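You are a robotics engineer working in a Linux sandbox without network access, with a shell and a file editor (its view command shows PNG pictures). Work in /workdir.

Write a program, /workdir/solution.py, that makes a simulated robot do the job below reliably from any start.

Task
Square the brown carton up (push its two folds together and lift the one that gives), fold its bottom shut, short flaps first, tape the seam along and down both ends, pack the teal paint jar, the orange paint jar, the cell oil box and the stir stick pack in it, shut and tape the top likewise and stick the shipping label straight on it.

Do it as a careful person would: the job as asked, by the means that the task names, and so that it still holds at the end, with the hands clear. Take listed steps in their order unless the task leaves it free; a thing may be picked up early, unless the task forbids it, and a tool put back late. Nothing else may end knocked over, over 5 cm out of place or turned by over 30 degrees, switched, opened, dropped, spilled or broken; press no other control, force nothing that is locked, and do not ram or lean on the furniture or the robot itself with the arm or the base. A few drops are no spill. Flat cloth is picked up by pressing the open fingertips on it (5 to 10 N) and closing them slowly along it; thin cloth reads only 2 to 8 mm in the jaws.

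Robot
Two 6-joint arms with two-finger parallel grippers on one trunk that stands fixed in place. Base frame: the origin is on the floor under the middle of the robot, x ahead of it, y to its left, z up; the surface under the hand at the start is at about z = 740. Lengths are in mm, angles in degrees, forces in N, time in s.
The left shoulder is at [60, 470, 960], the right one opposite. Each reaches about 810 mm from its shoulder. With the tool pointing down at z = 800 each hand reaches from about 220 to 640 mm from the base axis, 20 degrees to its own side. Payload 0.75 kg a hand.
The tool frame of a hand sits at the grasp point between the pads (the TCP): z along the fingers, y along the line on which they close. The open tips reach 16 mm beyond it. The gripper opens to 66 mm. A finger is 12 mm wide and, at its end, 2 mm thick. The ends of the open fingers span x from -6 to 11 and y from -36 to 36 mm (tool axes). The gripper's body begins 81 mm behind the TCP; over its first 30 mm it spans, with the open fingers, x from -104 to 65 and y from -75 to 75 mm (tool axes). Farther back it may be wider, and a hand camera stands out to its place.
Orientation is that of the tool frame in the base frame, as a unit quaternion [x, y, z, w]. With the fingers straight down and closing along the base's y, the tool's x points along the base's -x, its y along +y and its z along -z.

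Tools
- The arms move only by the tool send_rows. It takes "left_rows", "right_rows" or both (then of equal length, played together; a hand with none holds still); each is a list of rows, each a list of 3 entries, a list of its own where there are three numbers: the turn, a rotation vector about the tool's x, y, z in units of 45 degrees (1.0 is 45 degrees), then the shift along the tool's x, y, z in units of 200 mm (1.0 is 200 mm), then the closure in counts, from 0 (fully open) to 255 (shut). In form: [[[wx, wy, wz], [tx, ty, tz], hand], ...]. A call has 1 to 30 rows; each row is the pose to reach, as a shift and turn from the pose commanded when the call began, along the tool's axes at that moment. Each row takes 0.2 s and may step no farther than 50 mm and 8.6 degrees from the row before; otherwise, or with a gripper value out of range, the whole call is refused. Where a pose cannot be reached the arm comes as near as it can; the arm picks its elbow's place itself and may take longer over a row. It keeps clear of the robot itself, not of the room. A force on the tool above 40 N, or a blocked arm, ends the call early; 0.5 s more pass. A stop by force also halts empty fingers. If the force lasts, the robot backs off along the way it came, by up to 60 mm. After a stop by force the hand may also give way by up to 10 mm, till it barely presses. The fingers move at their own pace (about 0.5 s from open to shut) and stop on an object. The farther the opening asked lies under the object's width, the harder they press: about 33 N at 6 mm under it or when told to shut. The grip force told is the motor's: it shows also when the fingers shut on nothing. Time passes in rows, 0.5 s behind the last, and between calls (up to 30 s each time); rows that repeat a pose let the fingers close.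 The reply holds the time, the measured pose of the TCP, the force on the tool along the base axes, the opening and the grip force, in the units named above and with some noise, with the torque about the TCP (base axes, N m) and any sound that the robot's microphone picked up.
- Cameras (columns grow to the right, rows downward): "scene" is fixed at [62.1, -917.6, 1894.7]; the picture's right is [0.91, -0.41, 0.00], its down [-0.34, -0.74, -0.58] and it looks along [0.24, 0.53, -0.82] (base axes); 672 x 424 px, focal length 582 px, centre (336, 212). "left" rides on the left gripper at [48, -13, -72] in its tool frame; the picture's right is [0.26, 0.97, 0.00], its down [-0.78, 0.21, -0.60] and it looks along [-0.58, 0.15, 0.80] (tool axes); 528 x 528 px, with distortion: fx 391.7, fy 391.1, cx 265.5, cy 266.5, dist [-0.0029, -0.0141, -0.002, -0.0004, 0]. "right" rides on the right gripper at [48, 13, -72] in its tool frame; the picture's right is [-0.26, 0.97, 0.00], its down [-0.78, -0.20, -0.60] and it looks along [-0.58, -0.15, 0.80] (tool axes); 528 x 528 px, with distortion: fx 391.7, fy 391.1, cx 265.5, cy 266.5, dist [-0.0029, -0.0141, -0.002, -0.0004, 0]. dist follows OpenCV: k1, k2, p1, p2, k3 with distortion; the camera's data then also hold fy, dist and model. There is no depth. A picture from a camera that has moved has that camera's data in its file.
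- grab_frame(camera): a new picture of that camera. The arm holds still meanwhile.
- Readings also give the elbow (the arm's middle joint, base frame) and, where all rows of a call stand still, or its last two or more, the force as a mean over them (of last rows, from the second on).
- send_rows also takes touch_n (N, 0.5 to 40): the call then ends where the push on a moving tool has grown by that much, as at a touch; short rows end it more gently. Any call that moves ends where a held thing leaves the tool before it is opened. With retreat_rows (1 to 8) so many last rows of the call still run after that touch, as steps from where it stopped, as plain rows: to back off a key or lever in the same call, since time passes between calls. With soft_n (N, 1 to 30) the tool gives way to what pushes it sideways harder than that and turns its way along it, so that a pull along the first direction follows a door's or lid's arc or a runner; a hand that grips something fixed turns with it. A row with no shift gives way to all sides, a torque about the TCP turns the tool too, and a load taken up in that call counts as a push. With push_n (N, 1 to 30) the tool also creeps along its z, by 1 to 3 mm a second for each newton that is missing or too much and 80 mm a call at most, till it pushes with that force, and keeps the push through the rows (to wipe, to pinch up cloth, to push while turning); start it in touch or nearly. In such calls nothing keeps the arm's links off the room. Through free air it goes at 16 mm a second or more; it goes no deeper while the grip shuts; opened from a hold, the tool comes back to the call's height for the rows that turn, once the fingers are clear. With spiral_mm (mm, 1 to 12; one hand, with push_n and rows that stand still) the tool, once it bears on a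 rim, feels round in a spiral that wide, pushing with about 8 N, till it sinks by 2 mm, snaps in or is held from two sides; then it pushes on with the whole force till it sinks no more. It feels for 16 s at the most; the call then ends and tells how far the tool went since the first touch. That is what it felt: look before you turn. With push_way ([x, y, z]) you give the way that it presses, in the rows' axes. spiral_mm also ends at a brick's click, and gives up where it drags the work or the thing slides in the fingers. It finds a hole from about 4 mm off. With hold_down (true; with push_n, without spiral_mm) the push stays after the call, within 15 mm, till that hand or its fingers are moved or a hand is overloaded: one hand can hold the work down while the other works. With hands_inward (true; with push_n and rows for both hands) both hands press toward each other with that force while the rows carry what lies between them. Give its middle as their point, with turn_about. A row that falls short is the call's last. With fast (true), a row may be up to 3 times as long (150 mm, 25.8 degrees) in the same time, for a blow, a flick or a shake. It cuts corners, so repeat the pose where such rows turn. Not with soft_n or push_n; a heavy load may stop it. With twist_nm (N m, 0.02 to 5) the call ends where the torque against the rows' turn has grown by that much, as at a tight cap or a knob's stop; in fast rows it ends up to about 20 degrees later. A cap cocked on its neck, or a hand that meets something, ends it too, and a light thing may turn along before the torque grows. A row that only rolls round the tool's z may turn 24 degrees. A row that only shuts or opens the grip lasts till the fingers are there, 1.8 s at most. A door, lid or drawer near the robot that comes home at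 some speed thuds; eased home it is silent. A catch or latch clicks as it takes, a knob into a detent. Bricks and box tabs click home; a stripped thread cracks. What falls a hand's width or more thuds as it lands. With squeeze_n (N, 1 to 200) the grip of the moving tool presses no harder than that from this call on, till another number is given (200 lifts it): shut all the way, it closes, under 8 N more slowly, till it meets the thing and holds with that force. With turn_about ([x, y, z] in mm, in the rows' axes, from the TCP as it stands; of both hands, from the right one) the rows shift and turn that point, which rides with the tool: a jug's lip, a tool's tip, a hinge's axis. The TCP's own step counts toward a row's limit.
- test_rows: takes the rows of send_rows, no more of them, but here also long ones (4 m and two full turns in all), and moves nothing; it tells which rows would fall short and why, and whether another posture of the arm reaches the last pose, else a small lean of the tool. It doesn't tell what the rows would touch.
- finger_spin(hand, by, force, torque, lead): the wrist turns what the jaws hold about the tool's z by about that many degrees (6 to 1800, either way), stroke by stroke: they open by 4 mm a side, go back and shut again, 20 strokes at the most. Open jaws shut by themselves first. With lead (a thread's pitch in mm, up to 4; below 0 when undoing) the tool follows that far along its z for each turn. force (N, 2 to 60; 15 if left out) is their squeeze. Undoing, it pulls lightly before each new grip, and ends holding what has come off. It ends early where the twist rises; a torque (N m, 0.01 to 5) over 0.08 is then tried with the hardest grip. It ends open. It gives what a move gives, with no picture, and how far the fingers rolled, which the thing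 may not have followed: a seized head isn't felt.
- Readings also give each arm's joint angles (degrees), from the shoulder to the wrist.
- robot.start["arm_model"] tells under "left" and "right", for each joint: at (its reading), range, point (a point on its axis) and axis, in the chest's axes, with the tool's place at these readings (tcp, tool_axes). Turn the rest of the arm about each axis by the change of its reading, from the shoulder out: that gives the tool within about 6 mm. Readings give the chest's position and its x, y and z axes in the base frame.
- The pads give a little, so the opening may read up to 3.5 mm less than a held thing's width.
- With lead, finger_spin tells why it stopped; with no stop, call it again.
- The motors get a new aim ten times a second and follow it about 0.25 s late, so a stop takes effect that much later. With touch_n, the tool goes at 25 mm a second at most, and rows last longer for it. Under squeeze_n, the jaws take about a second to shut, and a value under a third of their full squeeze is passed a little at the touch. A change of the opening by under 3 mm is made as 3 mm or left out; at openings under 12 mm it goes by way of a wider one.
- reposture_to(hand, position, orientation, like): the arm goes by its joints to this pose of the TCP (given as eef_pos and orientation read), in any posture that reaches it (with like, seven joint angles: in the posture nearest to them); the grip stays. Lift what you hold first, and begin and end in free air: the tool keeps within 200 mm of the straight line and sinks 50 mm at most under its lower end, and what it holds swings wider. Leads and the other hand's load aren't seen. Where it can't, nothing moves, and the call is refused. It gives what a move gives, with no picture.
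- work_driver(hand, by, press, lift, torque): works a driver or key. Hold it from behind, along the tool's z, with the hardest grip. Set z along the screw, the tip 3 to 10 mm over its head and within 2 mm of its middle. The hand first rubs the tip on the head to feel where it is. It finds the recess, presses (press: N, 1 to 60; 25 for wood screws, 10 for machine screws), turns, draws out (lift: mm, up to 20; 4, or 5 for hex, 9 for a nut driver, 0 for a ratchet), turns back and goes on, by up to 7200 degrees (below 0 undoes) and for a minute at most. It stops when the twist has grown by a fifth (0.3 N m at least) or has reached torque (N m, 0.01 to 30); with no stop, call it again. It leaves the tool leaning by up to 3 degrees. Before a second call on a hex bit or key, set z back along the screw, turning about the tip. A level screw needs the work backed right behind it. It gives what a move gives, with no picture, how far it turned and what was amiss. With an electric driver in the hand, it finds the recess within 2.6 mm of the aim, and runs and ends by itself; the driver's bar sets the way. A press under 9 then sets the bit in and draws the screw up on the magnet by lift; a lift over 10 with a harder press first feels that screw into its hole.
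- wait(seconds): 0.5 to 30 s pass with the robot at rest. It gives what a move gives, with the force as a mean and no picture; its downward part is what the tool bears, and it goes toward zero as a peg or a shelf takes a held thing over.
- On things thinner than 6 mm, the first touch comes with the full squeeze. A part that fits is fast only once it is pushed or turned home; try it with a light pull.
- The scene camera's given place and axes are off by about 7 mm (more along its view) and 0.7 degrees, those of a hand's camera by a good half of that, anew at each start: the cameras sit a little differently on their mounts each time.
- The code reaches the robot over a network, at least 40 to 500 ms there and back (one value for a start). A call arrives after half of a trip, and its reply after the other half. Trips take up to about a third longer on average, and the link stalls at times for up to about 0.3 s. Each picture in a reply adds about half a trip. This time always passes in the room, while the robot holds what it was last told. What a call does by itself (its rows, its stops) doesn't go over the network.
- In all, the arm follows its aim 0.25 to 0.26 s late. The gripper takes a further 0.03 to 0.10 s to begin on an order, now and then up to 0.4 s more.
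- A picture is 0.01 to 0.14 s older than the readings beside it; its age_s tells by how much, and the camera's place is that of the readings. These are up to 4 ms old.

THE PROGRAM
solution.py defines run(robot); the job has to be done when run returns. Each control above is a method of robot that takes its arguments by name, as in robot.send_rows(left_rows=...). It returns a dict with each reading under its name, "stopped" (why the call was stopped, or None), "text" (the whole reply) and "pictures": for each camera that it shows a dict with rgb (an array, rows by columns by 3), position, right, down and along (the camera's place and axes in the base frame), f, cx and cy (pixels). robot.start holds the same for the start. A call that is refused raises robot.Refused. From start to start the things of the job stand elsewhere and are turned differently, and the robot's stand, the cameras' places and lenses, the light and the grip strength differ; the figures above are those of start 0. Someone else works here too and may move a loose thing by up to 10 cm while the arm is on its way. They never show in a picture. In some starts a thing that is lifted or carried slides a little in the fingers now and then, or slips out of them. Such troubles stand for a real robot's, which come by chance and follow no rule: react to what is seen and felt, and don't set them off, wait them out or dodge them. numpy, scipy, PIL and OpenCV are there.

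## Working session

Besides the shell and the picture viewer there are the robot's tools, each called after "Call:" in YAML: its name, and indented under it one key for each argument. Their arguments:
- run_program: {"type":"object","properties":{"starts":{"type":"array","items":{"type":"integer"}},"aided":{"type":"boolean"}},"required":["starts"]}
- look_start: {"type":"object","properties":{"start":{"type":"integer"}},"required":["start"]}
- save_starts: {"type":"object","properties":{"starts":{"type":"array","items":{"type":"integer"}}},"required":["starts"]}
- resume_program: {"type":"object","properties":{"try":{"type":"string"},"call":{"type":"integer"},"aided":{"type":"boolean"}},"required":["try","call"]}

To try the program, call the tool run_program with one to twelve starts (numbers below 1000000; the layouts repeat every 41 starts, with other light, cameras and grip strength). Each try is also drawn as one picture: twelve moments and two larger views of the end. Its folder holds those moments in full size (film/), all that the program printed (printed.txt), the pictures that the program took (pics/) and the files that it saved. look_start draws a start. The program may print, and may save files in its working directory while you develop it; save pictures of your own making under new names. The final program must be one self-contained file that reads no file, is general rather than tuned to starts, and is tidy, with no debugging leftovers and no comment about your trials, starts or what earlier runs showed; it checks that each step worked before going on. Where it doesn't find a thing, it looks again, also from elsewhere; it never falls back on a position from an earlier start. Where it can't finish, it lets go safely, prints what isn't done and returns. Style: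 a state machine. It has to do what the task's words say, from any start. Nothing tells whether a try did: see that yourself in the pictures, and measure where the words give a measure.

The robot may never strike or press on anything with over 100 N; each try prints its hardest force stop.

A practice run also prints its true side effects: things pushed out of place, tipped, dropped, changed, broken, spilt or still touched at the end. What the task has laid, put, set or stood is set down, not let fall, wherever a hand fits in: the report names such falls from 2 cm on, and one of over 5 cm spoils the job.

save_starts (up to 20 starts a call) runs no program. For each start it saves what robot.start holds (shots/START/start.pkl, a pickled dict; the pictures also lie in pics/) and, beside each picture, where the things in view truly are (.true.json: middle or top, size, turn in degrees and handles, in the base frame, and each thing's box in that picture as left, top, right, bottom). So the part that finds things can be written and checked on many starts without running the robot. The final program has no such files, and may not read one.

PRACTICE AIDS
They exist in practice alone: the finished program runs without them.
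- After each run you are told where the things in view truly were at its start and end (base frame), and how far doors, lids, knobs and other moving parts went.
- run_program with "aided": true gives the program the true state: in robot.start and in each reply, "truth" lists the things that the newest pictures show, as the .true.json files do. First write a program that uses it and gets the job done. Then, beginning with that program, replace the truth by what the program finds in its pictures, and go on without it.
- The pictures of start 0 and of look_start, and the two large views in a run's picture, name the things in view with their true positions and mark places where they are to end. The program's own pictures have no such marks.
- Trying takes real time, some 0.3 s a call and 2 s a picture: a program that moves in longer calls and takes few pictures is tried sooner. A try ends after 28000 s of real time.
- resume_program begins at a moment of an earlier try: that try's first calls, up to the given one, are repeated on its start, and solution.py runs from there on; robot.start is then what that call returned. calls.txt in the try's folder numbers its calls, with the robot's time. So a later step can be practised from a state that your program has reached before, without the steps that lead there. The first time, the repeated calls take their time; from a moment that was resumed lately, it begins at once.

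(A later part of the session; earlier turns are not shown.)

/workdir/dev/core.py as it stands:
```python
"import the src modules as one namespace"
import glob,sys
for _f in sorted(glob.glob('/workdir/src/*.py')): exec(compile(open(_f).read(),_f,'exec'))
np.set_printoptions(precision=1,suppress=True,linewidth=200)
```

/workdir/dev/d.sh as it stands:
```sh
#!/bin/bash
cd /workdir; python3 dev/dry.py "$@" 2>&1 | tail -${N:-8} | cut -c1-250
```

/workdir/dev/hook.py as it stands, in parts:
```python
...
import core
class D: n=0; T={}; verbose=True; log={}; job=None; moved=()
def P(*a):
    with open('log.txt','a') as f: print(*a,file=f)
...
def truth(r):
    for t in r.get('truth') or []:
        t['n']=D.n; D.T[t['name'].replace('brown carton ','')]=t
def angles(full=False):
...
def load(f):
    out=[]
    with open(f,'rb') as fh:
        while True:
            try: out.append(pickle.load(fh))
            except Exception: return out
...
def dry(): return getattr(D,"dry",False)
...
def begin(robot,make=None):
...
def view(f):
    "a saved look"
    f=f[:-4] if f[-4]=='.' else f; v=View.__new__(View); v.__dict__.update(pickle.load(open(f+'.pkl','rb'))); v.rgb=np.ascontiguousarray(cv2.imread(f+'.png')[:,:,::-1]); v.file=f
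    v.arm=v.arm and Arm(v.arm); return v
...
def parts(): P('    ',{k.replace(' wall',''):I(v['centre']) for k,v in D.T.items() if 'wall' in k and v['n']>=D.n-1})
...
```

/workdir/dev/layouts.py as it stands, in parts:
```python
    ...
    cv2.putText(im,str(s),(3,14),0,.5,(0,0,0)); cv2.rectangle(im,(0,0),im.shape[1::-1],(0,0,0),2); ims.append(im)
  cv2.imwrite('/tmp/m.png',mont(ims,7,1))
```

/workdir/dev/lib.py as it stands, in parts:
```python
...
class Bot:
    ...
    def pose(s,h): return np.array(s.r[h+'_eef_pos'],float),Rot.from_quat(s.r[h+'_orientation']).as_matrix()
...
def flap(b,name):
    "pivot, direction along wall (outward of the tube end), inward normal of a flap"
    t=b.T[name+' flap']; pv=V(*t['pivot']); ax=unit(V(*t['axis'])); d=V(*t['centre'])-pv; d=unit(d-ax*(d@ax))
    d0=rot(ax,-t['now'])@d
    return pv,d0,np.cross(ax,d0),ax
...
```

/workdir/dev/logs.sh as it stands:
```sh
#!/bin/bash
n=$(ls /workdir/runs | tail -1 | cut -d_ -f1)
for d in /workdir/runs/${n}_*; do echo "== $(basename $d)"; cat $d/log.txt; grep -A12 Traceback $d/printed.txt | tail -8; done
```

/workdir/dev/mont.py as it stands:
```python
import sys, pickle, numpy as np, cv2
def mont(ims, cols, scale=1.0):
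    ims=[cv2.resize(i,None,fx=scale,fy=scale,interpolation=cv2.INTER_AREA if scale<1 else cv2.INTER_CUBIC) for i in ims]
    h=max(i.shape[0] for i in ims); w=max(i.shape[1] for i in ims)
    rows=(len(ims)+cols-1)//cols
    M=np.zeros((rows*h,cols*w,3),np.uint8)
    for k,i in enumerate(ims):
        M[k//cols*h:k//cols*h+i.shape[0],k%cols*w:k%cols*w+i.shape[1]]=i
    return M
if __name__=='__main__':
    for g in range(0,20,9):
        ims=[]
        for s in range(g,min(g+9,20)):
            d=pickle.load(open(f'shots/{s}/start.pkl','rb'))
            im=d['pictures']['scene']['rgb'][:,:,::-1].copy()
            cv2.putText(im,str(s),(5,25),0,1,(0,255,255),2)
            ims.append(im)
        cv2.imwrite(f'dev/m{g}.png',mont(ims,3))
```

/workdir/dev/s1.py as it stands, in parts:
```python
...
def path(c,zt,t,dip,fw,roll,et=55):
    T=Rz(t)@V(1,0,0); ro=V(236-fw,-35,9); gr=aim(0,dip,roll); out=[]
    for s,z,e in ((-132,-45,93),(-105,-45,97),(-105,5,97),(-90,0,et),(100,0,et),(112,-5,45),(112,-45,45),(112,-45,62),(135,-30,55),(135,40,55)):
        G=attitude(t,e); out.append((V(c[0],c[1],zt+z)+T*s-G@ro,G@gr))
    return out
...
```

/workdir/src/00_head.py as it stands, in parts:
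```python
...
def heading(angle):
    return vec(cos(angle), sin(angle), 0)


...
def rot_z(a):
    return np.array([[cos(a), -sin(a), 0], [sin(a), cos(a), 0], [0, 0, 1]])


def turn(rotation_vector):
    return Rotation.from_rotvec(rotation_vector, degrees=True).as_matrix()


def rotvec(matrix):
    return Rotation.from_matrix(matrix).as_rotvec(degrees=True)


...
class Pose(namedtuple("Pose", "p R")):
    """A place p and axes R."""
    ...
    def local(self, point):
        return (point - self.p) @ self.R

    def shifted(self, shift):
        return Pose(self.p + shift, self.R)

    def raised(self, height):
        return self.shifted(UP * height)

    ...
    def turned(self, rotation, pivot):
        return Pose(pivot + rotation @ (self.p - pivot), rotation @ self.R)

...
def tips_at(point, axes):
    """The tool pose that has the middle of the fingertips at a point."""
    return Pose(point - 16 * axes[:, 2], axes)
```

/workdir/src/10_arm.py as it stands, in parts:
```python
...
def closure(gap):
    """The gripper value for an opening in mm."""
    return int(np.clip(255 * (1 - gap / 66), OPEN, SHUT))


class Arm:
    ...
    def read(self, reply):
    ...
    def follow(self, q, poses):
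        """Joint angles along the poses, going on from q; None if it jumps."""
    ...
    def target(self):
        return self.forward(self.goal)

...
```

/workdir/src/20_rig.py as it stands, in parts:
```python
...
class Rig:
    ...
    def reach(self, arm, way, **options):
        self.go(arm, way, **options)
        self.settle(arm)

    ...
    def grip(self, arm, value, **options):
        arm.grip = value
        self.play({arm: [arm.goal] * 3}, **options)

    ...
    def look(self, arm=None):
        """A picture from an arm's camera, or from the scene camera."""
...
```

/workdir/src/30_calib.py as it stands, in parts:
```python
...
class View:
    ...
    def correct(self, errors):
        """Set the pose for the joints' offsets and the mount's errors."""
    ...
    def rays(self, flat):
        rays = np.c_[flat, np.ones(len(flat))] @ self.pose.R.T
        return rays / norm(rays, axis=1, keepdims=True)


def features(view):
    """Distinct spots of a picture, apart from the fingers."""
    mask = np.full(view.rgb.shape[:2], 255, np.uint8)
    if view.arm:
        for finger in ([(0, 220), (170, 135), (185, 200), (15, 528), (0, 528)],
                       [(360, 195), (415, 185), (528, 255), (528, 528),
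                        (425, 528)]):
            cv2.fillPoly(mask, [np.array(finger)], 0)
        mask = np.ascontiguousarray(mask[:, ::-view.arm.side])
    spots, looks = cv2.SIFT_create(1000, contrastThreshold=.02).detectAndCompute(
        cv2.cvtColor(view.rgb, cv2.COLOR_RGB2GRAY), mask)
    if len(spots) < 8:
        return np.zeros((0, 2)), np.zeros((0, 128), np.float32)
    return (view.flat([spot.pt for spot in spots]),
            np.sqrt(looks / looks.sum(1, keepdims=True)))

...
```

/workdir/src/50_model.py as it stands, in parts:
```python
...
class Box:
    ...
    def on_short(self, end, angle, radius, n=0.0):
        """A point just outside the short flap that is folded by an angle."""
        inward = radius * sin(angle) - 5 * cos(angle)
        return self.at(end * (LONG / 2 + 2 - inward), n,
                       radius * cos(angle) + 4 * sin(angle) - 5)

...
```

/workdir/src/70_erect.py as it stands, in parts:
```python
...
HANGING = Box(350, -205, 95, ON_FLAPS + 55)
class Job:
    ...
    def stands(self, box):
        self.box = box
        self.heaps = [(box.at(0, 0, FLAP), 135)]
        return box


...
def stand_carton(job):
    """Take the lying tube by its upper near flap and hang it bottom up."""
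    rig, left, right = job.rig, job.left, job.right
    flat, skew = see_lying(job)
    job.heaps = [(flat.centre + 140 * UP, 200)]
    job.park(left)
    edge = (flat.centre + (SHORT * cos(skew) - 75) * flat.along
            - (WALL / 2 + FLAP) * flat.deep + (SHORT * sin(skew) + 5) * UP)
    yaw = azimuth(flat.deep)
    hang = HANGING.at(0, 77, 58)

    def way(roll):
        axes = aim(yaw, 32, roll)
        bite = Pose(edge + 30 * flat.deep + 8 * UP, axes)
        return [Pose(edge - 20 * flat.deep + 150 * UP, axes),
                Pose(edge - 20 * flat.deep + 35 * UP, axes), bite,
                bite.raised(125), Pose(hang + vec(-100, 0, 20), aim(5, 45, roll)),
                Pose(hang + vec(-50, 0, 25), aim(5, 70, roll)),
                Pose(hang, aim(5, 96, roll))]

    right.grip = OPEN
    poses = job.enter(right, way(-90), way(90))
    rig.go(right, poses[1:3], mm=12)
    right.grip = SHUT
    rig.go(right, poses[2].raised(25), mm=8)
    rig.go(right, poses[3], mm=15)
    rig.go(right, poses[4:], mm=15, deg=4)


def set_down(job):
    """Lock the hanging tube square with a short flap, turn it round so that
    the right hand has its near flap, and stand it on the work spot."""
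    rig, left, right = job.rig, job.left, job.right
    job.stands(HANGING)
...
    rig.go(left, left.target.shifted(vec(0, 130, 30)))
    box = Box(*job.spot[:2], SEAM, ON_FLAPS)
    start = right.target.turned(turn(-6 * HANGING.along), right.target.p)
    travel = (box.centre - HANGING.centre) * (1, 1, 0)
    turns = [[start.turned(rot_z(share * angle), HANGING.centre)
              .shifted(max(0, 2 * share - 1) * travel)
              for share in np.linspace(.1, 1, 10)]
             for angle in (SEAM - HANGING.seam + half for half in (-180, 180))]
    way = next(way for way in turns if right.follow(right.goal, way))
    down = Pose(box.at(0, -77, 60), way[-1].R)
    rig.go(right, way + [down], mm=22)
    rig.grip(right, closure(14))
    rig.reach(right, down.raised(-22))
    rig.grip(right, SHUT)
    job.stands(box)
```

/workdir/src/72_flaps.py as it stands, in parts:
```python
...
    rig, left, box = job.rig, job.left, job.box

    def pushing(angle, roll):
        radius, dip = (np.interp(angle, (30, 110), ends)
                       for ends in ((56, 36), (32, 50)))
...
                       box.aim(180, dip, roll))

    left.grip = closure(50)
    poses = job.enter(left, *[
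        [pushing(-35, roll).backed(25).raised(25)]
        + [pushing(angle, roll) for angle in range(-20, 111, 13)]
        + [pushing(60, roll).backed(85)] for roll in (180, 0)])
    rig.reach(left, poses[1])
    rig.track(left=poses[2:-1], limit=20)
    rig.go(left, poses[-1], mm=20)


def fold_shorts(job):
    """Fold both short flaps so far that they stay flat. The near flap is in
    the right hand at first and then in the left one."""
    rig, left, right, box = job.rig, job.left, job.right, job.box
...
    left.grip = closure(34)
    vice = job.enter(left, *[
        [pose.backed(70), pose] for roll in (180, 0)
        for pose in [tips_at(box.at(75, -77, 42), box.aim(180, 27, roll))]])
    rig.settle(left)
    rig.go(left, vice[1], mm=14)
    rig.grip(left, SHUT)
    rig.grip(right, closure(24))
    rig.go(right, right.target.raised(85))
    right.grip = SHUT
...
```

```bash
cd /workdir; dev/logs.sh | cut -c1-150
```

```text
== 064_start7
resumed from /workdir/runs/063_start7/states.bin 103 dist 0.6
#105 l [337 -41 1051] e[2 0 0] F[-6 7 -1] g54 W77 B:0,0,0,-8
#106 l [340 -74 1019] e[1 1 -1] F[-6 8 -1] g54 W77 B:0,0,0,-8
#107 l [339 -76 1020] e[0 -1 0] F[8 -10 -1] g54 W77 B:0,0,0,-8
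#108 l [340 -85 1023] e[1 1 -1] F[-5 10 -2] g54 W83 B:0,0,0,-8
#109 l [343 -99 1025] e[2 0 0] F[-6 10 -2] g54 W89 B:2,0,0,-8
#110 l [343 -111 1024] e[2 1 1] F[-7 12 -3] g54 W96 B:7,0,0,-8
#111 l [340 -125 1020] e[-3 -1 2] F[-8 12 -2] g54 W109 B:9,0,0,-8
#112 l [338 -134 1008] e[-5 -3 -1] F[-8 13 -1] g54 W119 B:9,0,0,-8
#113 l [340 -139 999] e[-4 -2 1] F[-9 14 -1] g54 W125 B:8,0,0,-8
#114 l [341 -141 988] e[-4 -1 1] F[-9 16 -1] g54 W129 B:6,0,0,-8
#115 l [341 -140 978] e[-4 0 1] F[-8 15 -2] g54 W129 B:4,0,0,-11
#116 l [342 -138 968] e[-2 -1 0] F[-8 15 -2] g54 W128 B:2,0,0,-11
#117 l [344 -134 959] e[1 0 -1] F[-9 15 -1] g54 W125 B:2,0,0,-11
#118 l [339 -74 1049] e[1 -2 0] F[8 -13 2] g54 W87 B:1,0,0,-8
#119 l [337 57 1080] e[-1 -2 0] F[7 -8 2] g54 W87 B:1,0,0,-8
#120 r [333 -188 963] e[2 -1 0] F[1 0 4] g2 W87 B:1,0,0,-2
#121 r [333 -188 963] e[1 -1 0] F[0 -1 1] g14 W87 B:1,0,0,-4
#122 r [331 -189 940] e[0 -2 -1] F[1 1 4] g14 W87 B:1,0,0,-4
#123 r [330 -187 939] e[-1 0 -1] F[-6 -5 -2] g14 W87 B:1,0,0,-4
#124 r [330 -187 939] e[-2 0 -1] F[-4 -5 -1] g2 W86 B:1,0,0,-2
     {'left': '[465 -182 867]', 'back': '[331 -192 867]', 'right': '[281 -74 867]'}
-- 125 W86 B:1,0,0,-2
#126 l [228 -39 1000] e[1 -1 4] F[-1 -1 3] g54 W86 B:1,0,0,-1
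#127 l [257 -55 966] e[0 0 1] F[-1 8 0] g54 W86 B:1,0,0,-1
#128 l [267 -60 970] e[0 1 1] F[-2 9 0] g54 W86 B:1,0,0,-1
#129 l [278 -66 969] e[0 1 -1] F[-1 9 0] g54 W86 B:1,0,0,-1
#130 l [283 -76 969] e[-6 -2 0] F[-3 10 0] g54 W84 B:1,5,0,-1
#131 l [301 -77 964] e[2 2 1] F[-2 11 0] g54 W71 B:1,7,0,-1
#132 l [308 -83 953] e[1 1 0] F[-3 12 2] g54 W61 B:1,7,0,-1
#133 l [311 -86 944] e[0 0 1] F[-3 13 0] g54 W56 B:1,7,0,-2
#134 l [315 -85 932] e[1 2 0] F[-2 14 1] g54 W53 B:1,5,0,-1
#135 l [315 -87 924] e[2 1 2] F[-3 14 1] g54 W50 B:1,4,0,-1
#136 l [313 -87 913] e[2 -1 0] F[-4 13 1] g54 W49 B:1,2,0,-1
#137 l [309 -85 903] e[1 -1 -2] F[-3 11 0] g54 W49 B:1,1,0,-1
#138 l [254 -52 994] e[0 1 0] F[1 -13 -1] g54 W49 B:1,1,0,-1
#139 l [238 -88 1066] e[1 1 -2] F[1 11 -2] g34 W49 B:1,1,0,-1
#140 l [214 -116 993] e[2 2 1] F[0 8 1] g34 W49 B:1,1,0,-1
#141 l [213 -118 993] e[1 0 0] F[1 9 0] g34 W49 B:1,1,0,-1
#142 l [263 -149 963] e[-4 0 2] F[-2 18 1] g35 W49 B:1,5,0,-1
#143 l [264 -149 963] e[-2 0 3] F[-3 13 2] g13 W27 B:1,7,0,-5
#144 r [337 -193 940] e[6 -6 -1] F[1 0 1] g24 W24 B:1,7,0,-5
#145 r [330 -188 1027] e[-1 -2 1] F[-1 0 -5] g24 W18 B:0,7,0,-6
#146 r [496 -177 1029] e[-2 1 0] F[-7 -4 -3] g0 W15 B:0,7,0,-6
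#147 r [493 -176 971] e[-1 -1 0] F[12 8 2] g0 W14 B:0,7,0,-6
#148 r [473 -165 967] e[-1 -1 0] F[13 7 1] g0 W13 B:0,7,0,-6
#149 r [456 -153 968] e[-2 2 2] F[11 8 2] g0 W12 B:0,7,0,-6
#150 r [442 -145 960] e[-1 1 2] F[10 8 2] g0 W12 B:0,7,0,-6
#151 r [431 -140 945] e[0 -1 1] F[10 8 1] g0 W11 B:0,7,0,-6
#152 r [424 -135 926] e[0 0 -1] F[1 2 4] g0 W10 B:0,7,0,-6
#153 r [426 -136 919] e[-1 1 0] F[1 1 4] g0 W6 B:0,6,0,-6
#154 r [427 -135 905] e[0 1 2] F[1 2 5] g0 W4 B:0,6,0,-5
#155 r [425 -137 887] e[-1 -1 0] F[2 2 4] g0 W2 B:0,5,0,-5
#156 r [427 -137 874] e[-2 0 -1] F[1 2 3] g0 W2 B:0,5,0,-5
#157 r [435 -143 872] e[-2 -1 -2] F[-7 -5 -1] g0 W2 B:0,5,0,-5
#158 r [442 -145 873] e[-3 3 -1] F[-9 -4 -1] g0 W2 B:0,5,0,-4
#159 r [445 -145 873] e[-7 7 -1] F[-12 -4 -2] g0 W2 B:0,4,0,-4
#160 r [449 -145 873] e[-7 9 0] F[-13 -2 0] g0 W2 B:0,4,0,-3
#161 r [329 -81 974] e[2 -2 0] F[4 7 0] g0 W2 B:0,3,1,-3
#162 r [327 -81 920] e[-1 -2 1] F[1 0 3] g0 W2 B:0,3,1,-3
#163 r [327 -81 904] e[0 -1 1] F[1 1 4] g0 W2 B:0,3,1,-3
#164 r [327 -79 888] e[0 0 0] F[2 1 4] g0 W2 B:0,3,1,-3
#165 r [326 -78 874] e[0 0 -1] F[0 2 4] g0 W2 B:0,3,1,-3
#166 r [318 -74 872] e[1 -1 -2] F[2 3 2] g0 W2 B:0,3,1,-3
#167 r [308 -68 872] e[-1 1 -2] F[3 4 -2] g0 W2 B:0,3,1,-3
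#168 r [303 -66 875] e[2 -2 1] F[3 4 -8] g0 W2 B:0,3,1,-3
#169 r [300 -64 875] e[2 -2 1] F[-3 -7 -1] g0 W2 B:0,3,1,-3
#170 r [332 -83 963] e[-2 0 0] F[0 0 -6] g0 W2 B:0,3,1,-3
#171 r [415 -129 1043] e[-1 2 -1] F[-9 -7 -5] g0 W2 B:0,3,1,-3
#172 l [267 -151 964] e[0 -2 3] F[0 8 2] g30 W36 B:0,1,1,-4
#173 l [218 -119 1040] e[2 1 0] F[0 -1 -6] g30 W36 B:0,1,1,-4
     {'left': '[461 -355 866]', 'back': '[306 -279 866]', 'right': '[303 -212 866]'}
-- 174 W36 B:0,1,1,-4 in[408 -346 911 139]
```

```bash
cd /workdir
python3 - <<'E'
s=open('src/72_flaps.py').read()
s=s.replace('''def push_left_short(job):
    """Fold the left short flap with the open left jaws, which keep the tube
    square, while the right hand holds a long flap."""''','''def push_left_short(job, held):
    """Fold the left short flap while the right hand holds a long flap. The
    open jaws, close to the side that is held, keep the tube square."""''')
s=s.replace("box.on_short(LEFT, angle, radius),","box.on_short(LEFT, angle, radius, 31 * held),").replace("closure(54)","closure(50)").replace("    push_left_short(job)\n","    push_left_short(job, NEAR)\n")
open('src/72_flaps.py','w').write(s)
s=open('src/70_erect.py').read()
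s=s.replace("    push_left_short(job)\n","    push_left_short(job, FAR)\n")
open('src/70_erect.py','w').write(s)
s=open('dev/hook.py').read()
s+='''def flaps(e='bottom'): return [D.T[f'{a} {e} flap']['now'] for a in ('left','right','front','back')]
'''
open('dev/hook.py','w').write(s)
E
cat > dev/exp.py <<'E'
from hook import *
def run(robot):
    j=begin(robot); rig=j.rig; L,R=rig.arms; rig.look()
    set_down(j); rig.look(); parts(); P('--',D.n,angles(1)); assert dry() or flaps()[0]>40
    fold_shorts(j); rig.look(); parts(); P('--',D.n,angles(1))
E
dev/d.sh 063_start7 103
```

```text
dry end 171
```

Call:
resume_program:
  try: "063_start7"
  call: 103
  aided: true

```text
start 7: the program ran to its end; ended at 253 s after 18 calls; force stops 0; side effects: kit box back bottom is still touched; picture: runs/065_start7/film.png
truly, at the start (base frame, mm): brown carton middle [393.0, -88.0, 742.0], turned -87.0 degrees; teal paint jar middle [440.0, 258.0, 769.0], turned -91.0 degrees; brown carton inside top [349.0, -90.0, 818.0], turned -87.0 degrees; orange paint jar middle [438.0, 158.0, 769.0], turned -91.0 degrees; cell oil box middle [341.0, 275.0, 766.0], turned -91.0 degrees; stir stick pack middle [339.0, 172.0, 761.0], turned -91.0 degrees; shipping label middle [576.0, 122.0, 815.0], turned -91.0 degrees; order board middle [384.0, 209.0, 744.0], turned -91.0 degrees; brown carton left bottom flap middle [307.0, -62.0, 748.0], turned to 0.0 degrees (shut 90.0, open 0.0); brown carton front bottom flap middle [305.0, -92.0, 742.0], turned to 0.0 degrees (shut 90.0, open 0.0); brown carton left wall middle [392.0, -58.0, 748.0], turned to 2.0 degrees (shut 90.0, open 0.0); brown carton back bottom flap middle [312.0, -242.0, 751.0], turned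 to 0.0 degrees (shut 90.0, open 0.0); brown carton back wall middle [401.0, -238.0, 751.0], turned to 178.0 degrees (shut 90.0, open 0.0); brown carton left top flap middle [477.0, -53.0, 748.0], turned to 0.0 degrees (shut 90.0, open 0.0); brown carton front top flap middle [482.0, -83.0, 742.0], turned to 0.0 degrees (shut 90.0, open 0.0); brown carton right bottom flap middle [318.0, -272.0, 744.0], turned to -0.0 degrees (shut 90.0, open 0.0)
truly, at the end (base frame, mm): brown carton middle [435.0, -74.0, 866.0], turned 151.0 degrees; brown carton inside top [397.0, -140.0, 911.0], turned 151.0 degrees; cell oil box middle [341.0, 275.0, 766.0], turned -91.0 degrees; brown carton back bottom flap middle [347.0, -202.0, 955.0], turned to -1.9 degrees (shut 90.0, open 0.0); brown carton back wall middle [348.0, -200.0, 866.0], turned to 95.1 degrees (shut 90.0, open 0.0); brown carton right bottom flap middle [298.0, -84.0, 951.0], turned to 0.0 degrees (shut 90.0, open 0.0); brown carton right wall middle [298.0, -84.0, 866.0], turned to 84.9 degrees (shut 90.0, open 0.0); brown carton front bottom flap middle [435.0, -74.0, 955.0], turned to 0.4 degrees (shut 90.0, open 0.0); brown carton left bottom flap middle [487.0, -192.0, 951.0], turned to -5.8 degrees (shut 90.0, open 0.0); brown carton back top flap middle [348.0, -200.0, 778.0], turned to 0.7 degrees (shut 90.0, open 0.0); brown carton left wall middle [484.0, -190.0, 866.0], turned to 84.9 degrees (shut 90.0, open 0.0); brown carton right top flap middle [298.0, -84.0, 782.0], turned to -0.0 degrees (shut 90.0, open 0.0); brown carton left top flap middle [484.0, -190.0, 782.0], turned to 0.0 degrees (shut 90.0, open 0.0); brown carton front top flap middle [434.0, -74.0, 778.0], turned to 1.1 degrees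 (shut 90.0, open 0.0); order board middle [384.0, 209.0, 744.0], turned -91.0 degrees; label feeder middle [602.0, 121.0, 777.0], turned -91.0 degrees
truly, parts that move: brown carton left bottom flap turns from 90 (shut) to 0 (open) degrees: 0 at the start, -5.8 to 7.1 on the way, -5.8 at the end; brown carton front bottom flap turns from 90 (shut) to 0 (open) degrees: 0 at the start, 0 to 0.4 on the way, 0.4 at the end; brown carton left wall turns from 90 (shut) to 0 (open) degrees: 2 at the start, 2 to 108.4 on the way, 84.9 at the end; brown carton back bottom flap turns from 90 (shut) to 0 (open) degrees: 0 at the start, -16.9 to 0 on the way, -1.9 at the end; brown carton back wall turns from 90 (shut) to 0 (open) degrees: 178 at the start, 71.6 to 178 on the way, 95.1 at the end; brown carton left top flap turns from 90 (shut) to 0 (open) degrees: 0 at the start, 0 to 0 on the way, 0 at the end; brown carton front top flap turns from 90 (shut) to 0 (open) degrees: 0 at the start, 0 to 1.8 on the way, 1.1 at the end; brown carton right bottom flap turns from 90 (shut) to 0 (open) degrees: -0 at the start, -0 to -0 on the way, 0 at the end
```

```bash
cd /workdir; dev/logs.sh | sed 's/ g[0-9]* W/ W/; s/ e\[-\?[0-2] -\?[0-2] -\?[0-2]\]//' | cut -c1-150
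```

```text
== 065_start7
resumed from /workdir/runs/063_start7/states.bin 103 dist 0.6
#105 l [368 -39 1051] F[-7 7 -1] W77 B:0,0,0,-8
#106 l [371 -71 1019] F[-6 9 0] W77 B:0,0,0,-8
#107 l [372 -83 1024] F[-7 9 -2] W79 B:0,0,0,-8
#108 l [374 -95 1024] F[-7 11 -2] W88 B:2,0,0,-8
#109 l [377 -108 1023] e[4 2 0] F[-8 12 -2] W96 B:5,0,0,-9
#110 l [377 -118 1019] e[3 3 1] F[-7 14 0] W103 B:7,0,0,-10
#111 l [382 -126 1014] e[7 3 5] F[-7 16 0] W106 B:7,0,0,-13
#112 l [382 -131 999] e[7 4 1] F[-8 18 0] W108 B:3,0,0,-15
#113 l [379 -135 986] e[4 2 -1] F[-9 19 -1] W107 B:1,0,0,-16
#114 l [363 -73 1048] e[-6 -4 -2] F[9 -11 1] W98 B:-5,0,0,-10
#115 l [369 60 1079] F[9 -8 2] W91 B:-5,0,0,-10
#116 r [335 -187 967] e[4 -1 4] F[5 2 11] W84 B:-5,0,0,-1
#117 r [333 -188 963] F[2 2 4] W84 B:-5,0,0,-5
#118 r [332 -188 940] F[2 2 4] W84 B:-5,0,0,-5
#119 r [331 -187 939] F[0 0 1] W84 B:-5,0,0,-5
#120 r [331 -187 939] F[2 1 7] W84 B:-5,0,0,-1
     {'left': '[484 -190 866]', 'back': '[348 -200 866]', 'right': '[298 -84 866]'}
-- 121 W84 B:-5,0,0,-1 T:0,0,1,0 in[397 -140 911 151]
FAILED 121 AssertionError() [('exp.py', 4)]
```

```bash
cd /workdir; cat > /tmp/a.py <<'E'
import sys,glob; sys.path.insert(0,'/workdir/dev')
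from hook import *
import itertools
from scipy.optimize import least_squares
rows=[]
for f in sorted(glob.glob('/workdir/runs/057_start7/L*.pkl')):
    v=view(f)
    if not v.arm: continue
    rows.append(v)
j=pickle.loads([v for n,k,v in load('/workdir/runs/057_start7/states.bin') if n==69][-1])[0]
def px(v,P):
    X=v.pose.local(P); return cv2.projectPoints(X,np.zeros(3),np.zeros(3),v.lens,v.dist)[0].reshape(-1,2)
for arm in j.rig.arms:
  print(arm.name,arm.offset,arm.mount_error)
  V=[v for v in rows if v.arm.name==arm.name]
  def res(e,show=False):
    out=[]
    for v in V:
        v.correct(e)
        for t in v.truth:
            if t['name'] not in('order board','cell oil box','stir stick pack','label feeder') or 'box' not in t: continue
            C=vec(*t['centre'])+(np.array(list(itertools.product((-.5,.5),repeat=3)))*t['size'])@rot_z(t['yaw']).T
            p=px(v,C); b=np.r_[p.min(0),p.max(0)]; ok=(np.array(t['box'])>3)&(np.array(t['box'])<524)
            if not ok.all(): continue
            out+=list(b-t['box'])
            if show: print(v.file[-10:],t['name'][:6],b-t['box'])
    return np.array(out)
  e0=np.r_[arm.offset,arm.mount_error]; r=res(e0); print(len(r),np.median(np.abs(r)),r.reshape(-1,4).mean(0))
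  if len(r)>30:
    s=least_squares(lambda e:np.r_[res(e),(e-e0)/vec(1,.4,.3,2,2,2,2,2,5,.4,.4,.4)],e0,loss='soft_l1'); print(s.x-e0,np.median(np.abs(res(s.x))))
E
python3 /tmp/a.py
```

```text
left [-1.8 -0.1  0.2  3.2  1.5  2.2] [-0.4 -2.7 -6.5 -0.1 -0.1 -0.2]
0 nan [nan nan nan nan]
right [ 0.7  0.2 -0.2  0.  -2.  -1.1] [-1.3 -0.8 -1.9  0.4 -0.2 -0.1]
0 nan [nan nan nan nan]
numpy/_core/fromnumeric.py:3860: RuntimeWarning: Mean of empty slice.
  return _methods._mean(a, axis=axis, dtype=dtype,
numpy/_core/_methods.py:144: RuntimeWarning: invalid value encountered in scalar divide
  ret = ret.dtype.type(ret / rcount)
/tmp/a.py:28: RuntimeWarning: Mean of empty slice.
  e0=np.r_[arm.offset,arm.mount_error]; r=res(e0); print(len(r),np.median(np.abs(r)),r.reshape(-1,4).mean(0))
numpy/_core/_methods.py:136: RuntimeWarning: invalid value encountered in divide
  ret = um.true_divide(
```

```bash
cd /workdir; ls runs/057_start7 | head -8; ls runs/057_start7/pics | head -5;  ls runs/057_start7/pics | wc -l; python3 - <<'E'
import sys,glob; sys.path.insert(0,'/workdir/dev')
from hook import *
for f in sorted(glob.glob('/workdir/runs/057_start7/L*.pkl'))[2:5]:
    v=view(f); print(f,[(t['name'][:20],t.get('box')) for t in v.truth][:6])
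E
ls runs/*/pics/*.true.json 2>/dev/null | cut -d/ -f2 | uniq -c | tail -5
```

```text
L004_scene.pkl
L004_scene.png
L006_left.pkl
L006_left.png
L008_left.pkl
L008_left.png
L010_left.pkl
L010_left.png
000_left.json
000_left.png
000_right.json
000_right.png
000_scene.json
68
/workdir/runs/057_start7/L008_left.pkl [('brown carton', None), ('teal paint jar', None), ('brown carton inside', None), ('orange paint jar', None), ('cell oil box', None), ('stir stick pack', None)]
/workdir/runs/057_start7/L010_left.pkl [('brown carton', None), ('teal paint jar', None), ('brown carton inside', None), ('orange paint jar', None), ('cell oil box', None), ('stir stick pack', None)]
/workdir/runs/057_start7/L012_left.pkl [('brown carton', None), ('teal paint jar', None), ('brown carton inside', None), ('orange paint jar', None), ('cell oil box', None), ('stir stick pack', None)]
```

```bash
cd /workdir; python3 - <<'E'
s=open('src/30_calib.py').read()
s=s.replace('''        return rays / norm(rays, axis=1, keepdims=True)


def features''','''        return rays / norm(rays, axis=1, keepdims=True)

    def pixels(self, points):
        """Where points show; NaN for those far outside the picture."""
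        local = self.pose.local(points)
        flat = local[..., :2] / np.maximum(local[..., 2:], 1e-3)
        flat[np.abs(flat).max(-1) > .9] = np.nan
        x, y = np.moveaxis(flat, -1, 0)
        k1, k2, p1, p2, k3 = self.dist
        r2 = x * x + y * y
        radial = 1 + r2 * (k1 + r2 * (k2 + r2 * k3))
        bent = np.stack([x * radial + 2 * p1 * x * y + p2 * (r2 + 2 * x * x),
                         y * radial + 2 * p2 * x * y + p1 * (r2 + 2 * y * y)],
                        -1)
        return bent * self.lens.diagonal()[:2] + self.lens[:2, 2]


def features''')
open('src/30_calib.py','w').write(s)
E
cat > /tmp/a.py <<'E'
import sys,glob; sys.path.insert(0,'/workdir/dev')
from hook import *
from mont import mont
j=pickle.loads([v for n,k,v in load('/workdir/runs/057_start7/states.bin') if n==69][-1])[0]
ims=[]
A=vec(393,-88,0); u=heading(-87); w=heading(3); c=A+75*u
pts={'A-near':c-180*u-125.5*w+747*UP,'C-near':c+180*u-125.5*w+752*UP,'C-far':c+180*u+125.5*w+752*UP,'board':vec(384,209,748)+rot_z(-91)@vec(100,-95,0)}
for name,p in pts.items():
  row=[]
  for f in sorted(glob.glob('/workdir/runs/057_start7/L*.pkl')):
    v=view(f)
    if not v.arm: continue
    arm=getattr(j.rig,v.arm.name); v.correct(np.r_[arm.offset,arm.mount_error])
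    q=v.pixels(p)
    if not(np.isfinite(q).all() and (q>30).all() and (q<500).all()): continue
    g=np.arange(-30,30,.5); X=p+g[::-1,None,None]*vec(1,0,0)+g[None,::-1,None]*vec(0,1,0); m=v.pixels(X).astype(np.float32)
    im=cv2.remap(v.rgb[:,:,::-1].copy(),m[...,0],m[...,1],cv2.INTER_CUBIC); cv2.drawMarker(im,(59,59),(0,255,0),0,10,1); cv2.putText(im,f[-13:-4][:6],(2,12),0,.4,(0,255,255)); row.append((norm(v.pose.p-p),im))
  row=[i for d,i in sorted(row,key=lambda x:x[0])][:8]; ims+=row+[np.zeros((120,120,3),np.uint8)]*(8-len(row))
cv2.imwrite('/tmp/m.png',mont(ims,8,1))
E
python3 /tmp/a.py
```

```text
(no output)
```

View /tmp/m.png

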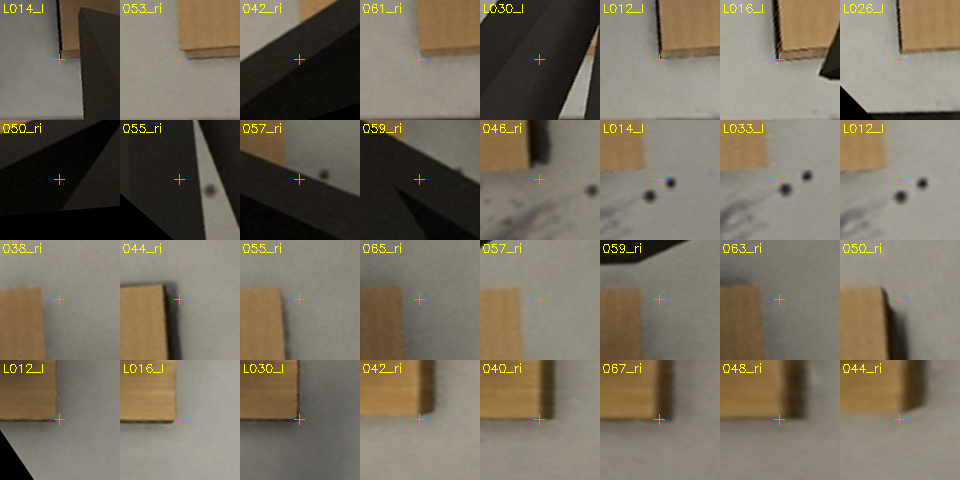

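```bash
cd /workdir; python3 - <<'E'
s=open('/tmp/a.py').read()
s=s.replace("pts={","pts={'j':vec(440,258,790),'o':vec(438,158,790),'b2':vec(384,209,748)+rot_z(-91)@vec(-100,95,0),'b3':vec(384,209,748)+rot_z(-91)@vec(100,95,0),'lab':vec(576,122,815)+rot_z(-91)@vec(38,-57,0)}\npts2={").replace("np.arange(-30,30,.5)","np.arange(-36,36,.6)")
open('/tmp/a.py','w').write(s)
E
python3 /tmp/a.py; python3 - <<'E'
import json
for t in json.load(open('/workdir/shots/7/pics/000_scene.true.json'))['things']: print({k:v for k,v in t.items() if k in('name','centre','top','size','yaw')})
E
```

```text
{'name': 'brown carton', 'centre': [393.0, -88.0, 742.0], 'size': [210.0, 101.0, 4.0], 'yaw': -87.0}
{'name': 'teal paint jar', 'centre': [440.0, 258.0, 769.0], 'size': [54.0, 54.0, 42.0], 'yaw': -91.0}
{'name': 'brown carton inside', 'top': [349.0, -90.0, 818.0], 'size': [198.0, 138.0], 'yaw': -87.0}
{'name': 'orange paint jar', 'centre': [438.0, 158.0, 769.0], 'size': [54.0, 54.0, 42.0], 'yaw': -91.0}
{'name': 'cell oil box', 'centre': [341.0, 275.0, 766.0], 'size': [40.0, 75.0, 36.0], 'yaw': -91.0}
{'name': 'stir stick pack', 'centre': [339.0, 172.0, 761.0], 'size': [105.0, 40.0, 26.0], 'yaw': -91.0}
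{'name': 'shipping label', 'centre': [576.0, 122.0, 815.0], 'size': [76.0, 114.0, 0.0], 'yaw': -91.0}
{'name': 'order board', 'centre': [384.0, 209.0, 744.0], 'size': [200.0, 190.0, 8.0], 'yaw': -91.0}
{'name': 'brown carton left bottom flap', 'centre': [307.0, -62.0, 748.0]}
{'name': 'brown carton front bottom flap', 'centre': [305.0, -92.0, 742.0]}
{'name': 'brown carton left wall', 'centre': [392.0, -58.0, 748.0]}
{'name': 'brown carton back bottom flap', 'centre': [312.0, -242.0, 751.0]}
{'name': 'brown carton back wall', 'centre': [401.0, -238.0, 751.0]}
{'name': 'brown carton left top flap', 'centre': [477.0, -53.0, 748.0]}
{'name': 'brown carton front top flap', 'centre': [482.0, -83.0, 742.0]}
{'name': 'brown carton right bottom flap', 'centre': [318.0, -272.0, 744.0]}
```

View /tmp/m.png

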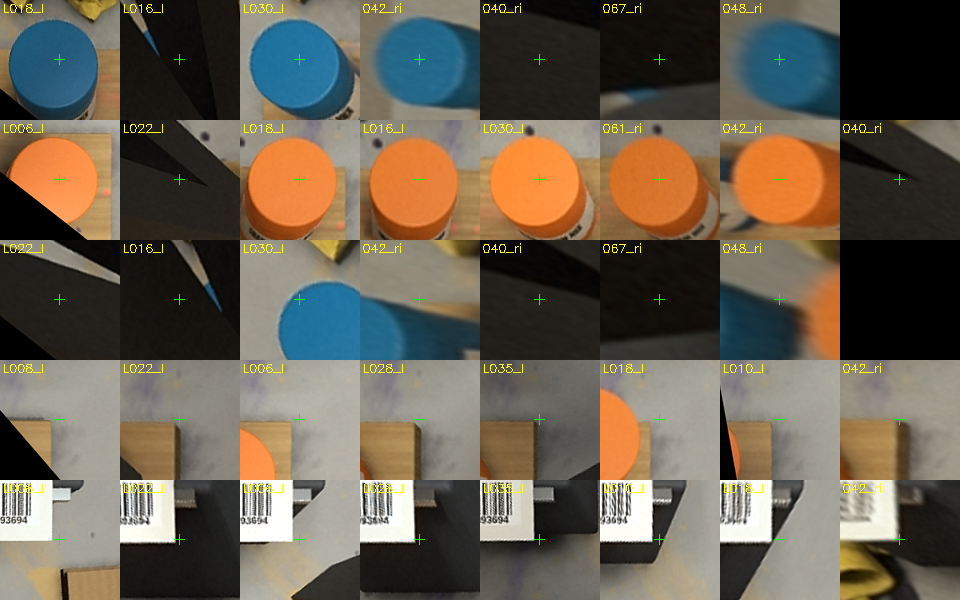

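```bash
cd /workdir
python3 - <<'E'
s=open('src/72_flaps.py').read()
s=s.replace('''        radius, dip = (np.interp(angle, (30, 110), ends)
                       for ends in ((56, 36), (32, 50)))
        return tips_at(box.on_short(LEFT, angle, radius, 31 * held),''','''        radius, dip, n = (np.interp(angle, (35, 110), ends)
                          for ends in ((60, 36), (32, 50), (40, 30)))
        return tips_at(box.on_short(LEFT, angle, radius, n * held),''').replace("closure(50)","closure(36)").replace("    left.grip = closure(34)\n","")
open('src/72_flaps.py','w').write(s)
s=open('src/70_erect.py').read()
s=s.replace("hang = HANGING.at(0, 77, 58)","hang = HANGING.at(0, 84, 58)")
s=s.replace('''    start = right.target.turned(turn(-6 * HANGING.along), right.target.p)
''','''    start = Pose(HANGING.at(0, 77, 58),
                 turn(-6 * HANGING.along) @ right.target.R)
''')
open('src/70_erect.py','w').write(s)
s=open('dev/hook.py').read()
s=s.replace("        t['n']=D.n;","        if not t.get('fixed'):\n            t['fixed']=1\n            for k in('centre','top'):\n                if k in t: t[k]=list(rot_z(D.yaw)@t[k])\n            if 'yaw' in t: t['yaw']+=D.yaw\n        t['n']=D.n;").replace("class D: n=0;","class D: yaw=.7; n=0;")
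open('dev/hook.py','w').write(s)
E
sed -i 's/L,R=rig.arms; rig.look()/L,R=rig.arms; rig.go(R,R.target.shifted(7*HANGING.across)); rig.look(); parts()/' dev/exp.py; dev/d.sh 063_start7 103
```

```text
dry end 172
```

Call:
resume_program:
  try: "063_start7"
  call: 103
  aided: true

```text
start 7: the program ran to its end; ended at 257 s after 21 calls; force stops 0; side effects: kit box back is still touched; kit box back bottom is still touched; picture: runs/066_start7/film.png
truly, at the start (base frame, mm): brown carton middle [393.0, -88.0, 742.0], turned -87.0 degrees; teal paint jar middle [440.0, 258.0, 769.0], turned -91.0 degrees; brown carton inside top [349.0, -90.0, 818.0], turned -87.0 degrees; orange paint jar middle [438.0, 158.0, 769.0], turned -91.0 degrees; cell oil box middle [341.0, 275.0, 766.0], turned -91.0 degrees; stir stick pack middle [339.0, 172.0, 761.0], turned -91.0 degrees; shipping label middle [576.0, 122.0, 815.0], turned -91.0 degrees; order board middle [384.0, 209.0, 744.0], turned -91.0 degrees; brown carton left bottom flap middle [307.0, -62.0, 748.0], turned to 0.0 degrees (shut 90.0, open 0.0); brown carton front bottom flap middle [305.0, -92.0, 742.0], turned to 0.0 degrees (shut 90.0, open 0.0); brown carton left wall middle [392.0, -58.0, 748.0], turned to 2.0 degrees (shut 90.0, open 0.0); brown carton back bottom flap middle [312.0, -242.0, 751.0], turned to 0.0 degrees (shut 90.0, open 0.0); brown carton back wall middle [401.0, -238.0, 751.0], turned to 178.0 degrees (shut 90.0, open 0.0); brown carton left top flap middle [477.0, -53.0, 748.0], turned to 0.0 degrees (shut 90.0, open 0.0); brown carton front top flap middle [482.0, -83.0, 742.0], turned to 0.0 degrees (shut 90.0, open 0.0); brown carton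 right bottom flap middle [318.0, -272.0, 744.0], turned to -0.0 degrees (shut 90.0, open 0.0)
truly, at the end (base frame, mm): brown carton middle [363.0, -35.0, 897.0], turned 153.0 degrees; shipping label middle [576.0, 122.0, 815.0], turned -91.0 degrees; brown carton back bottom flap middle [342.0, -195.0, 978.0], turned to -5.7 degrees (shut 90.0, open 0.0); brown carton back wall middle [310.0, -179.0, 897.0], turned to 83.2 degrees (shut 90.0, open 0.0); brown carton left bottom flap middle [446.0, -160.0, 934.0], turned to 16.6 degrees (shut 90.0, open 0.0); brown carton right bottom flap middle [282.0, -74.0, 1017.0], turned to -0.0 degrees (shut 90.0, open 0.0); brown carton right wall middle [250.0, -62.0, 939.0], turned to 96.8 degrees (shut 90.0, open 0.0); brown carton left wall middle [424.0, -152.0, 854.0], turned to 96.8 degrees (shut 90.0, open 0.0); brown carton front bottom flap middle [397.0, -47.0, 978.0], turned to 0.2 degrees (shut 90.0, open 0.0); brown carton back top flap middle [276.0, -167.0, 815.0], turned to -1.3 degrees (shut 90.0, open 0.0); brown carton right top flap middle [217.0, -50.0, 862.0], turned to -0.5 degrees (shut 90.0, open 0.0); brown carton left top flap middle [391.0, -140.0, 776.0], turned to 0.8 degrees (shut 90.0, open 0.0); brown carton front top flap middle [329.0, -23.0, 815.0], turned to 1.6 degrees (shut 90.0, open 0.0); label feeder middle [602.0, 121.0, 777.0], turned -91.0 degrees; rumpled yellow t-shirt middle [607.0, 283.0, 776.0], its own corners (two of the hem, then the upper outer ends) [[607.0, 363.0, 742.0], [618.0, 290.0, 742.0], [515.0, 236.0, 741.0], [690.0, 338.0, 741.0]], the middle of its top edge [594.0, 201.0, 745.0], 19% lying open
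truly, parts that move: brown carton left bottom flap turns from 90 (shut) to 0 (open) degrees: 0 at the start, 0 to 37.1 on the way, 16.6 at the end; brown carton front bottom flap turns from 90 (shut) to 0 (open) degrees: 0 at the start, 0 to 0.4 on the way, 0.2 at the end; brown carton left wall turns from 90 (shut) to 0 (open) degrees: 2 at the start, 2 to 98 on the way, 96.8 at the end; brown carton back bottom flap turns from 90 (shut) to 0 (open) degrees: 0 at the start, -12.4 to 0 on the way, -5.7 at the end; brown carton back wall turns from 90 (shut) to 0 (open) degrees: 178 at the start, 82 to 178 on the way, 83.2 at the end; brown carton left top flap turns from 90 (shut) to 0 (open) degrees: 0 at the start, 0 to 0.8 on the way, 0.8 at the end; brown carton front top flap turns from 90 (shut) to 0 (open) degrees: 0 at the start, 0 to 2.8 on the way, 1.6 at the end; brown carton right bottom flap turns from 90 (shut) to 0 (open) degrees: -0 at the start, -0 to -0 on the way, -0 at the end
```

```bash
cd /workdir; cat > dev/l.sh <<'E'
#!/bin/bash
/workdir/dev/logs.sh | sed 's/ g[0-9]* W/ W/; s/ e\[-\?[0-2] -\?[0-2] -\?[0-2]\]//g' | cut -c1-${W:-170}
E
chmod +x dev/l.sh; dev/l.sh
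```

```text
== 066_start7
resumed from /workdir/runs/063_start7/states.bin 103 dist 0.6
#104 r [431 -197 1016] F[-10 -6 -6] W77 B:0,0,0,-8
     {'left': '[341 -78 921]', 'back': '[426 -194 924]', 'right': '[361 -291 920]'}
#106 l [374 -34 1054] F[-7 8 -1] W77 B:0,0,0,-8
#107 l [378 -68 1024] F[-6 8 -1] W77 B:0,0,0,-8
#108 l [380 -81 1027] F[-7 10 -2] W77 B:0,0,0,-8
#109 l [383 -94 1029] F[-7 11 -3] W87 B:2,0,0,-8
#110 l [385 -107 1027] e[4 3 1] F[-8 13 -1] W89 B:9,0,0,-8
#111 l [387 -120 1025] e[4 3 3] F[-7 14 0] W89 B:18,0,0,-9
#112 l [386 -131 1014] e[4 0 3] F[-7 14 0] W89 B:30,0,0,-12
#113 l [384 -136 1000] e[3 1 0] F[-7 16 0] W87 B:34,0,0,-12
#114 l [374 -141 987] e[-6 -2 -1] F[-9 16 -1] W87 B:36,0,0,-12
#115 l [374 -140 978] e[-3 -1 1] F[-9 17 -1] W91 B:37,0,0,-12
#116 l [373 -136 966] e[-3 0 -2] F[-10 19 -2] W91 B:33,0,0,-12
#117 l [375 -70 1049] F[9 -13 2] W81 B:16,0,0,-11
#118 l [375 58 1079] F[8 -8 2] W81 B:16,0,0,-11
#119 r [352 -199 981] e[21 -12 19] F[12 0 29] W98 B:16,0,0,-6
#120 r [331 -187 962] F[1 0 3] W94 B:16,0,0,-6
#121 r [333 -187 947] e[1 0 6] F[3 3 17] W94 B:16,0,0,-5
#122 r [333 -185 947] e[2 2 6] F[2 2 22] W94 B:16,0,0,-6
#123 r [331 -182 946] e[-1 5 5] F[0 2 17] W96 B:16,0,0,-5
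     {'left': '[426 -147 854]', 'back': '[312 -175 897]', 'right': '[251 -59 939]'}
-- 124 W96 B:16,0,0,-5 T:0,0,1,-1 in[347 -106 941 154]
FAILED 124 AssertionError() [('exp.py', 4)]
```

```bash
cd /workdir
python3 - <<'E'
s=open('src/70_erect.py').read()
i=s.index('def set_down')
s=s[:i]+'''def set_down(job, box, side, depth):
    """Stand the carton that hangs from a long flap, held so deep, on a place;
    let it settle in the fingers and take a new hold."""
    rig, right = job.rig, job.right
    axes = min((box.aim(-90, 90, roll) for roll in (-90, 90)),
               key=lambda axes: norm(rotvec(axes.T @ right.target.R)))
    down = tips_at(box.at(0, 77 * side, FLAP - depth + 4), axes)
    rig.go(right, [down.raised(15), down], mm=15)
    rig.grip(right, closure(14))
    rig.reach(right, tips_at(box.at(0, 77 * side, FLAP - 50), axes))
    rig.grip(right, SHUT)
    job.stands(box)


def lock_square(job):
    """Stand the tube and lock it square with a short flap. Then turn it
    round, so that the right hand has its near flap, on to the work spot."""
    rig, left, right = job.rig, job.left, job.right
    first = Box(job.spot[0] - 20, HANGING.centre[1], HANGING.seam, ON_FLAPS)
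    set_down(job, first, FAR, 33)
    push_left_short(job, FAR)
    rig.go(left, left.target.shifted(vec(0, 130, 50)))
    box = Box(*job.spot[:2], SEAM, ON_FLAPS)
    turns = [[right.target.raised(25).turned(rot_z(share * angle), first.centre)
              .shifted(max(0, 2 * share - 1) * (box.centre - first.centre))
              for share in np.linspace(0, 1, 11)]
             for angle in (SEAM - first.seam + half for half in (-180, 180))]
    rig.go(right, next(way for way in turns if right.follow(right.goal, way)),
           mm=22)
    set_down(job, box, NEAR, 50)


'''
open('src/70_erect.py','w').write(s)
E
cat > dev/exp.py <<'E'
from hook import *
def run(robot):
    j=begin(robot); rig=j.rig; L,R=rig.arms; rig.look()
    lock_square(j); rig.look(); parts(); P('--',D.n,angles(1)); assert dry() or flaps()[0]>40
    fold_shorts(j); rig.look(); parts(); P('--',D.n,angles(1))
E
dev/d.sh 063_start7 103
```

```text
dry end 176
```

Call:
resume_program:
  try: "063_start7"
  call: 103
  aided: true

```text
start 7: the program ran to its end; ended at 262 s after 23 calls; force stops 0; side effects: kit box back bottom is still touched; picture: runs/067_start7/film.png
truly, at the start (base frame, mm): brown carton middle [393.0, -88.0, 742.0], turned -87.0 degrees; teal paint jar middle [440.0, 258.0, 769.0], turned -91.0 degrees; brown carton inside top [349.0, -90.0, 818.0], turned -87.0 degrees; orange paint jar middle [438.0, 158.0, 769.0], turned -91.0 degrees; cell oil box middle [341.0, 275.0, 766.0], turned -91.0 degrees; stir stick pack middle [339.0, 172.0, 761.0], turned -91.0 degrees; shipping label middle [576.0, 122.0, 815.0], turned -91.0 degrees; order board middle [384.0, 209.0, 744.0], turned -91.0 degrees; brown carton left bottom flap middle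 [307.0, -62.0, 748.0], turned to 0.0 degrees (shut 90.0, open 0.0); brown carton front bottom flap middle [305.0, -92.0, 742.0], turned to 0.0 degrees (shut 90.0, open 0.0); brown carton left wall middle [392.0, -58.0, 748.0], turned to 2.0 degrees (shut 90.0, open 0.0); brown carton back bottom flap middle [312.0, -242.0, 751.0], turned to 0.0 degrees (shut 90.0, open 0.0); brown carton back wall middle [401.0, -238.0, 751.0], turned to 178.0 degrees (shut 90.0, open 0.0); brown carton left top flap middle [477.0, -53.0, 748.0], turned to 0.0 degrees (shut 90.0, open 0.0); brown carton front top flap middle [482.0, -83.0, 742.0], turned to 0.0 degrees (shut 90.0, open 0.0); brown carton right bottom flap middle [318.0, -272.0, 744.0], turned to -0.0 degrees (shut 90.0, open 0.0)
truly, at the end (base frame, mm): brown carton middle [416.0, -63.0, 866.0], turned 150.0 degrees; brown carton inside top [378.0, -129.0, 911.0], turned 150.0 degrees; cell oil box middle [341.0, 275.0, 766.0], turned -91.0 degrees; shipping label middle [576.0, 122.0, 815.0], turned -91.0 degrees; brown carton back bottom flap middle [329.0, -191.0, 956.0], turned to -2.0 degrees (shut 90.0, open 0.0); brown carton back wall middle [330.0, -190.0, 867.0], turned to 94.2 degrees (shut 90.0, open 0.0); brown carton left bottom flap middle [449.0, -169.0, 946.0], turned to 31.7 degrees (shut 90.0, open 0.0); brown carton right bottom flap middle [281.0, -73.0, 952.0], turned to -0.0 degrees (shut 90.0, open 0.0); brown carton front bottom flap middle [416.0, -63.0, 955.0], turned to 0.2 degrees (shut 90.0, open 0.0); brown carton left wall middle [465.0, -180.0, 867.0], turned to 85.8 degrees (shut 90.0, open 0.0); brown carton back top flap middle [330.0, -191.0, 778.0], turned to 0.5 degrees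 (shut 90.0, open 0.0); brown carton right top flap middle [280.0, -74.0, 782.0], turned to -0.0 degrees (shut 90.0, open 0.0); brown carton left top flap middle [465.0, -181.0, 782.0], turned to 0.0 degrees (shut 90.0, open 0.0); brown carton front top flap middle [415.0, -64.0, 778.0], turned to 0.9 degrees (shut 90.0, open 0.0); label feeder middle [602.0, 121.0, 777.0], turned -91.0 degrees; rumpled yellow t-shirt middle [607.0, 283.0, 776.0], its own corners (two of the hem, then the upper outer ends) [[607.0, 363.0, 742.0], [618.0, 290.0, 742.0], [515.0, 236.0, 741.0], [690.0, 338.0, 741.0]], the middle of its top edge [594.0, 201.0, 745.0], 19% lying open
truly, parts that move: brown carton left bottom flap turns from 90 (shut) to 0 (open) degrees: 0 at the start, 0 to 64 on the way, 31.7 at the end; brown carton front bottom flap turns from 90 (shut) to 0 (open) degrees: 0 at the start, 0 to 0.4 on the way, 0.2 at the end; brown carton left wall turns from 90 (shut) to 0 (open) degrees: 2 at the start, 2 to 90 on the way, 85.8 at the end; brown carton back bottom flap turns from 90 (shut) to 0 (open) degrees: 0 at the start, -8.2 to 0 on the way, -2 at the end; brown carton back wall turns from 90 (shut) to 0 (open) degrees: 178 at the start, 90 to 178 on the way, 94.2 at the end; brown carton left top flap turns from 90 (shut) to 0 (open) degrees: 0 at the start, 0 to 0 on the way, 0 at the end; brown carton front top flap turns from 90 (shut) to 0 (open) degrees: 0 at the start, -0.2 to 1.8 on the way, 0.9 at the end; brown carton right bottom flap turns from 90 (shut) to 0 (open) degrees: -0 at the start, -0 to -0 on the way, -0 at the end
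```

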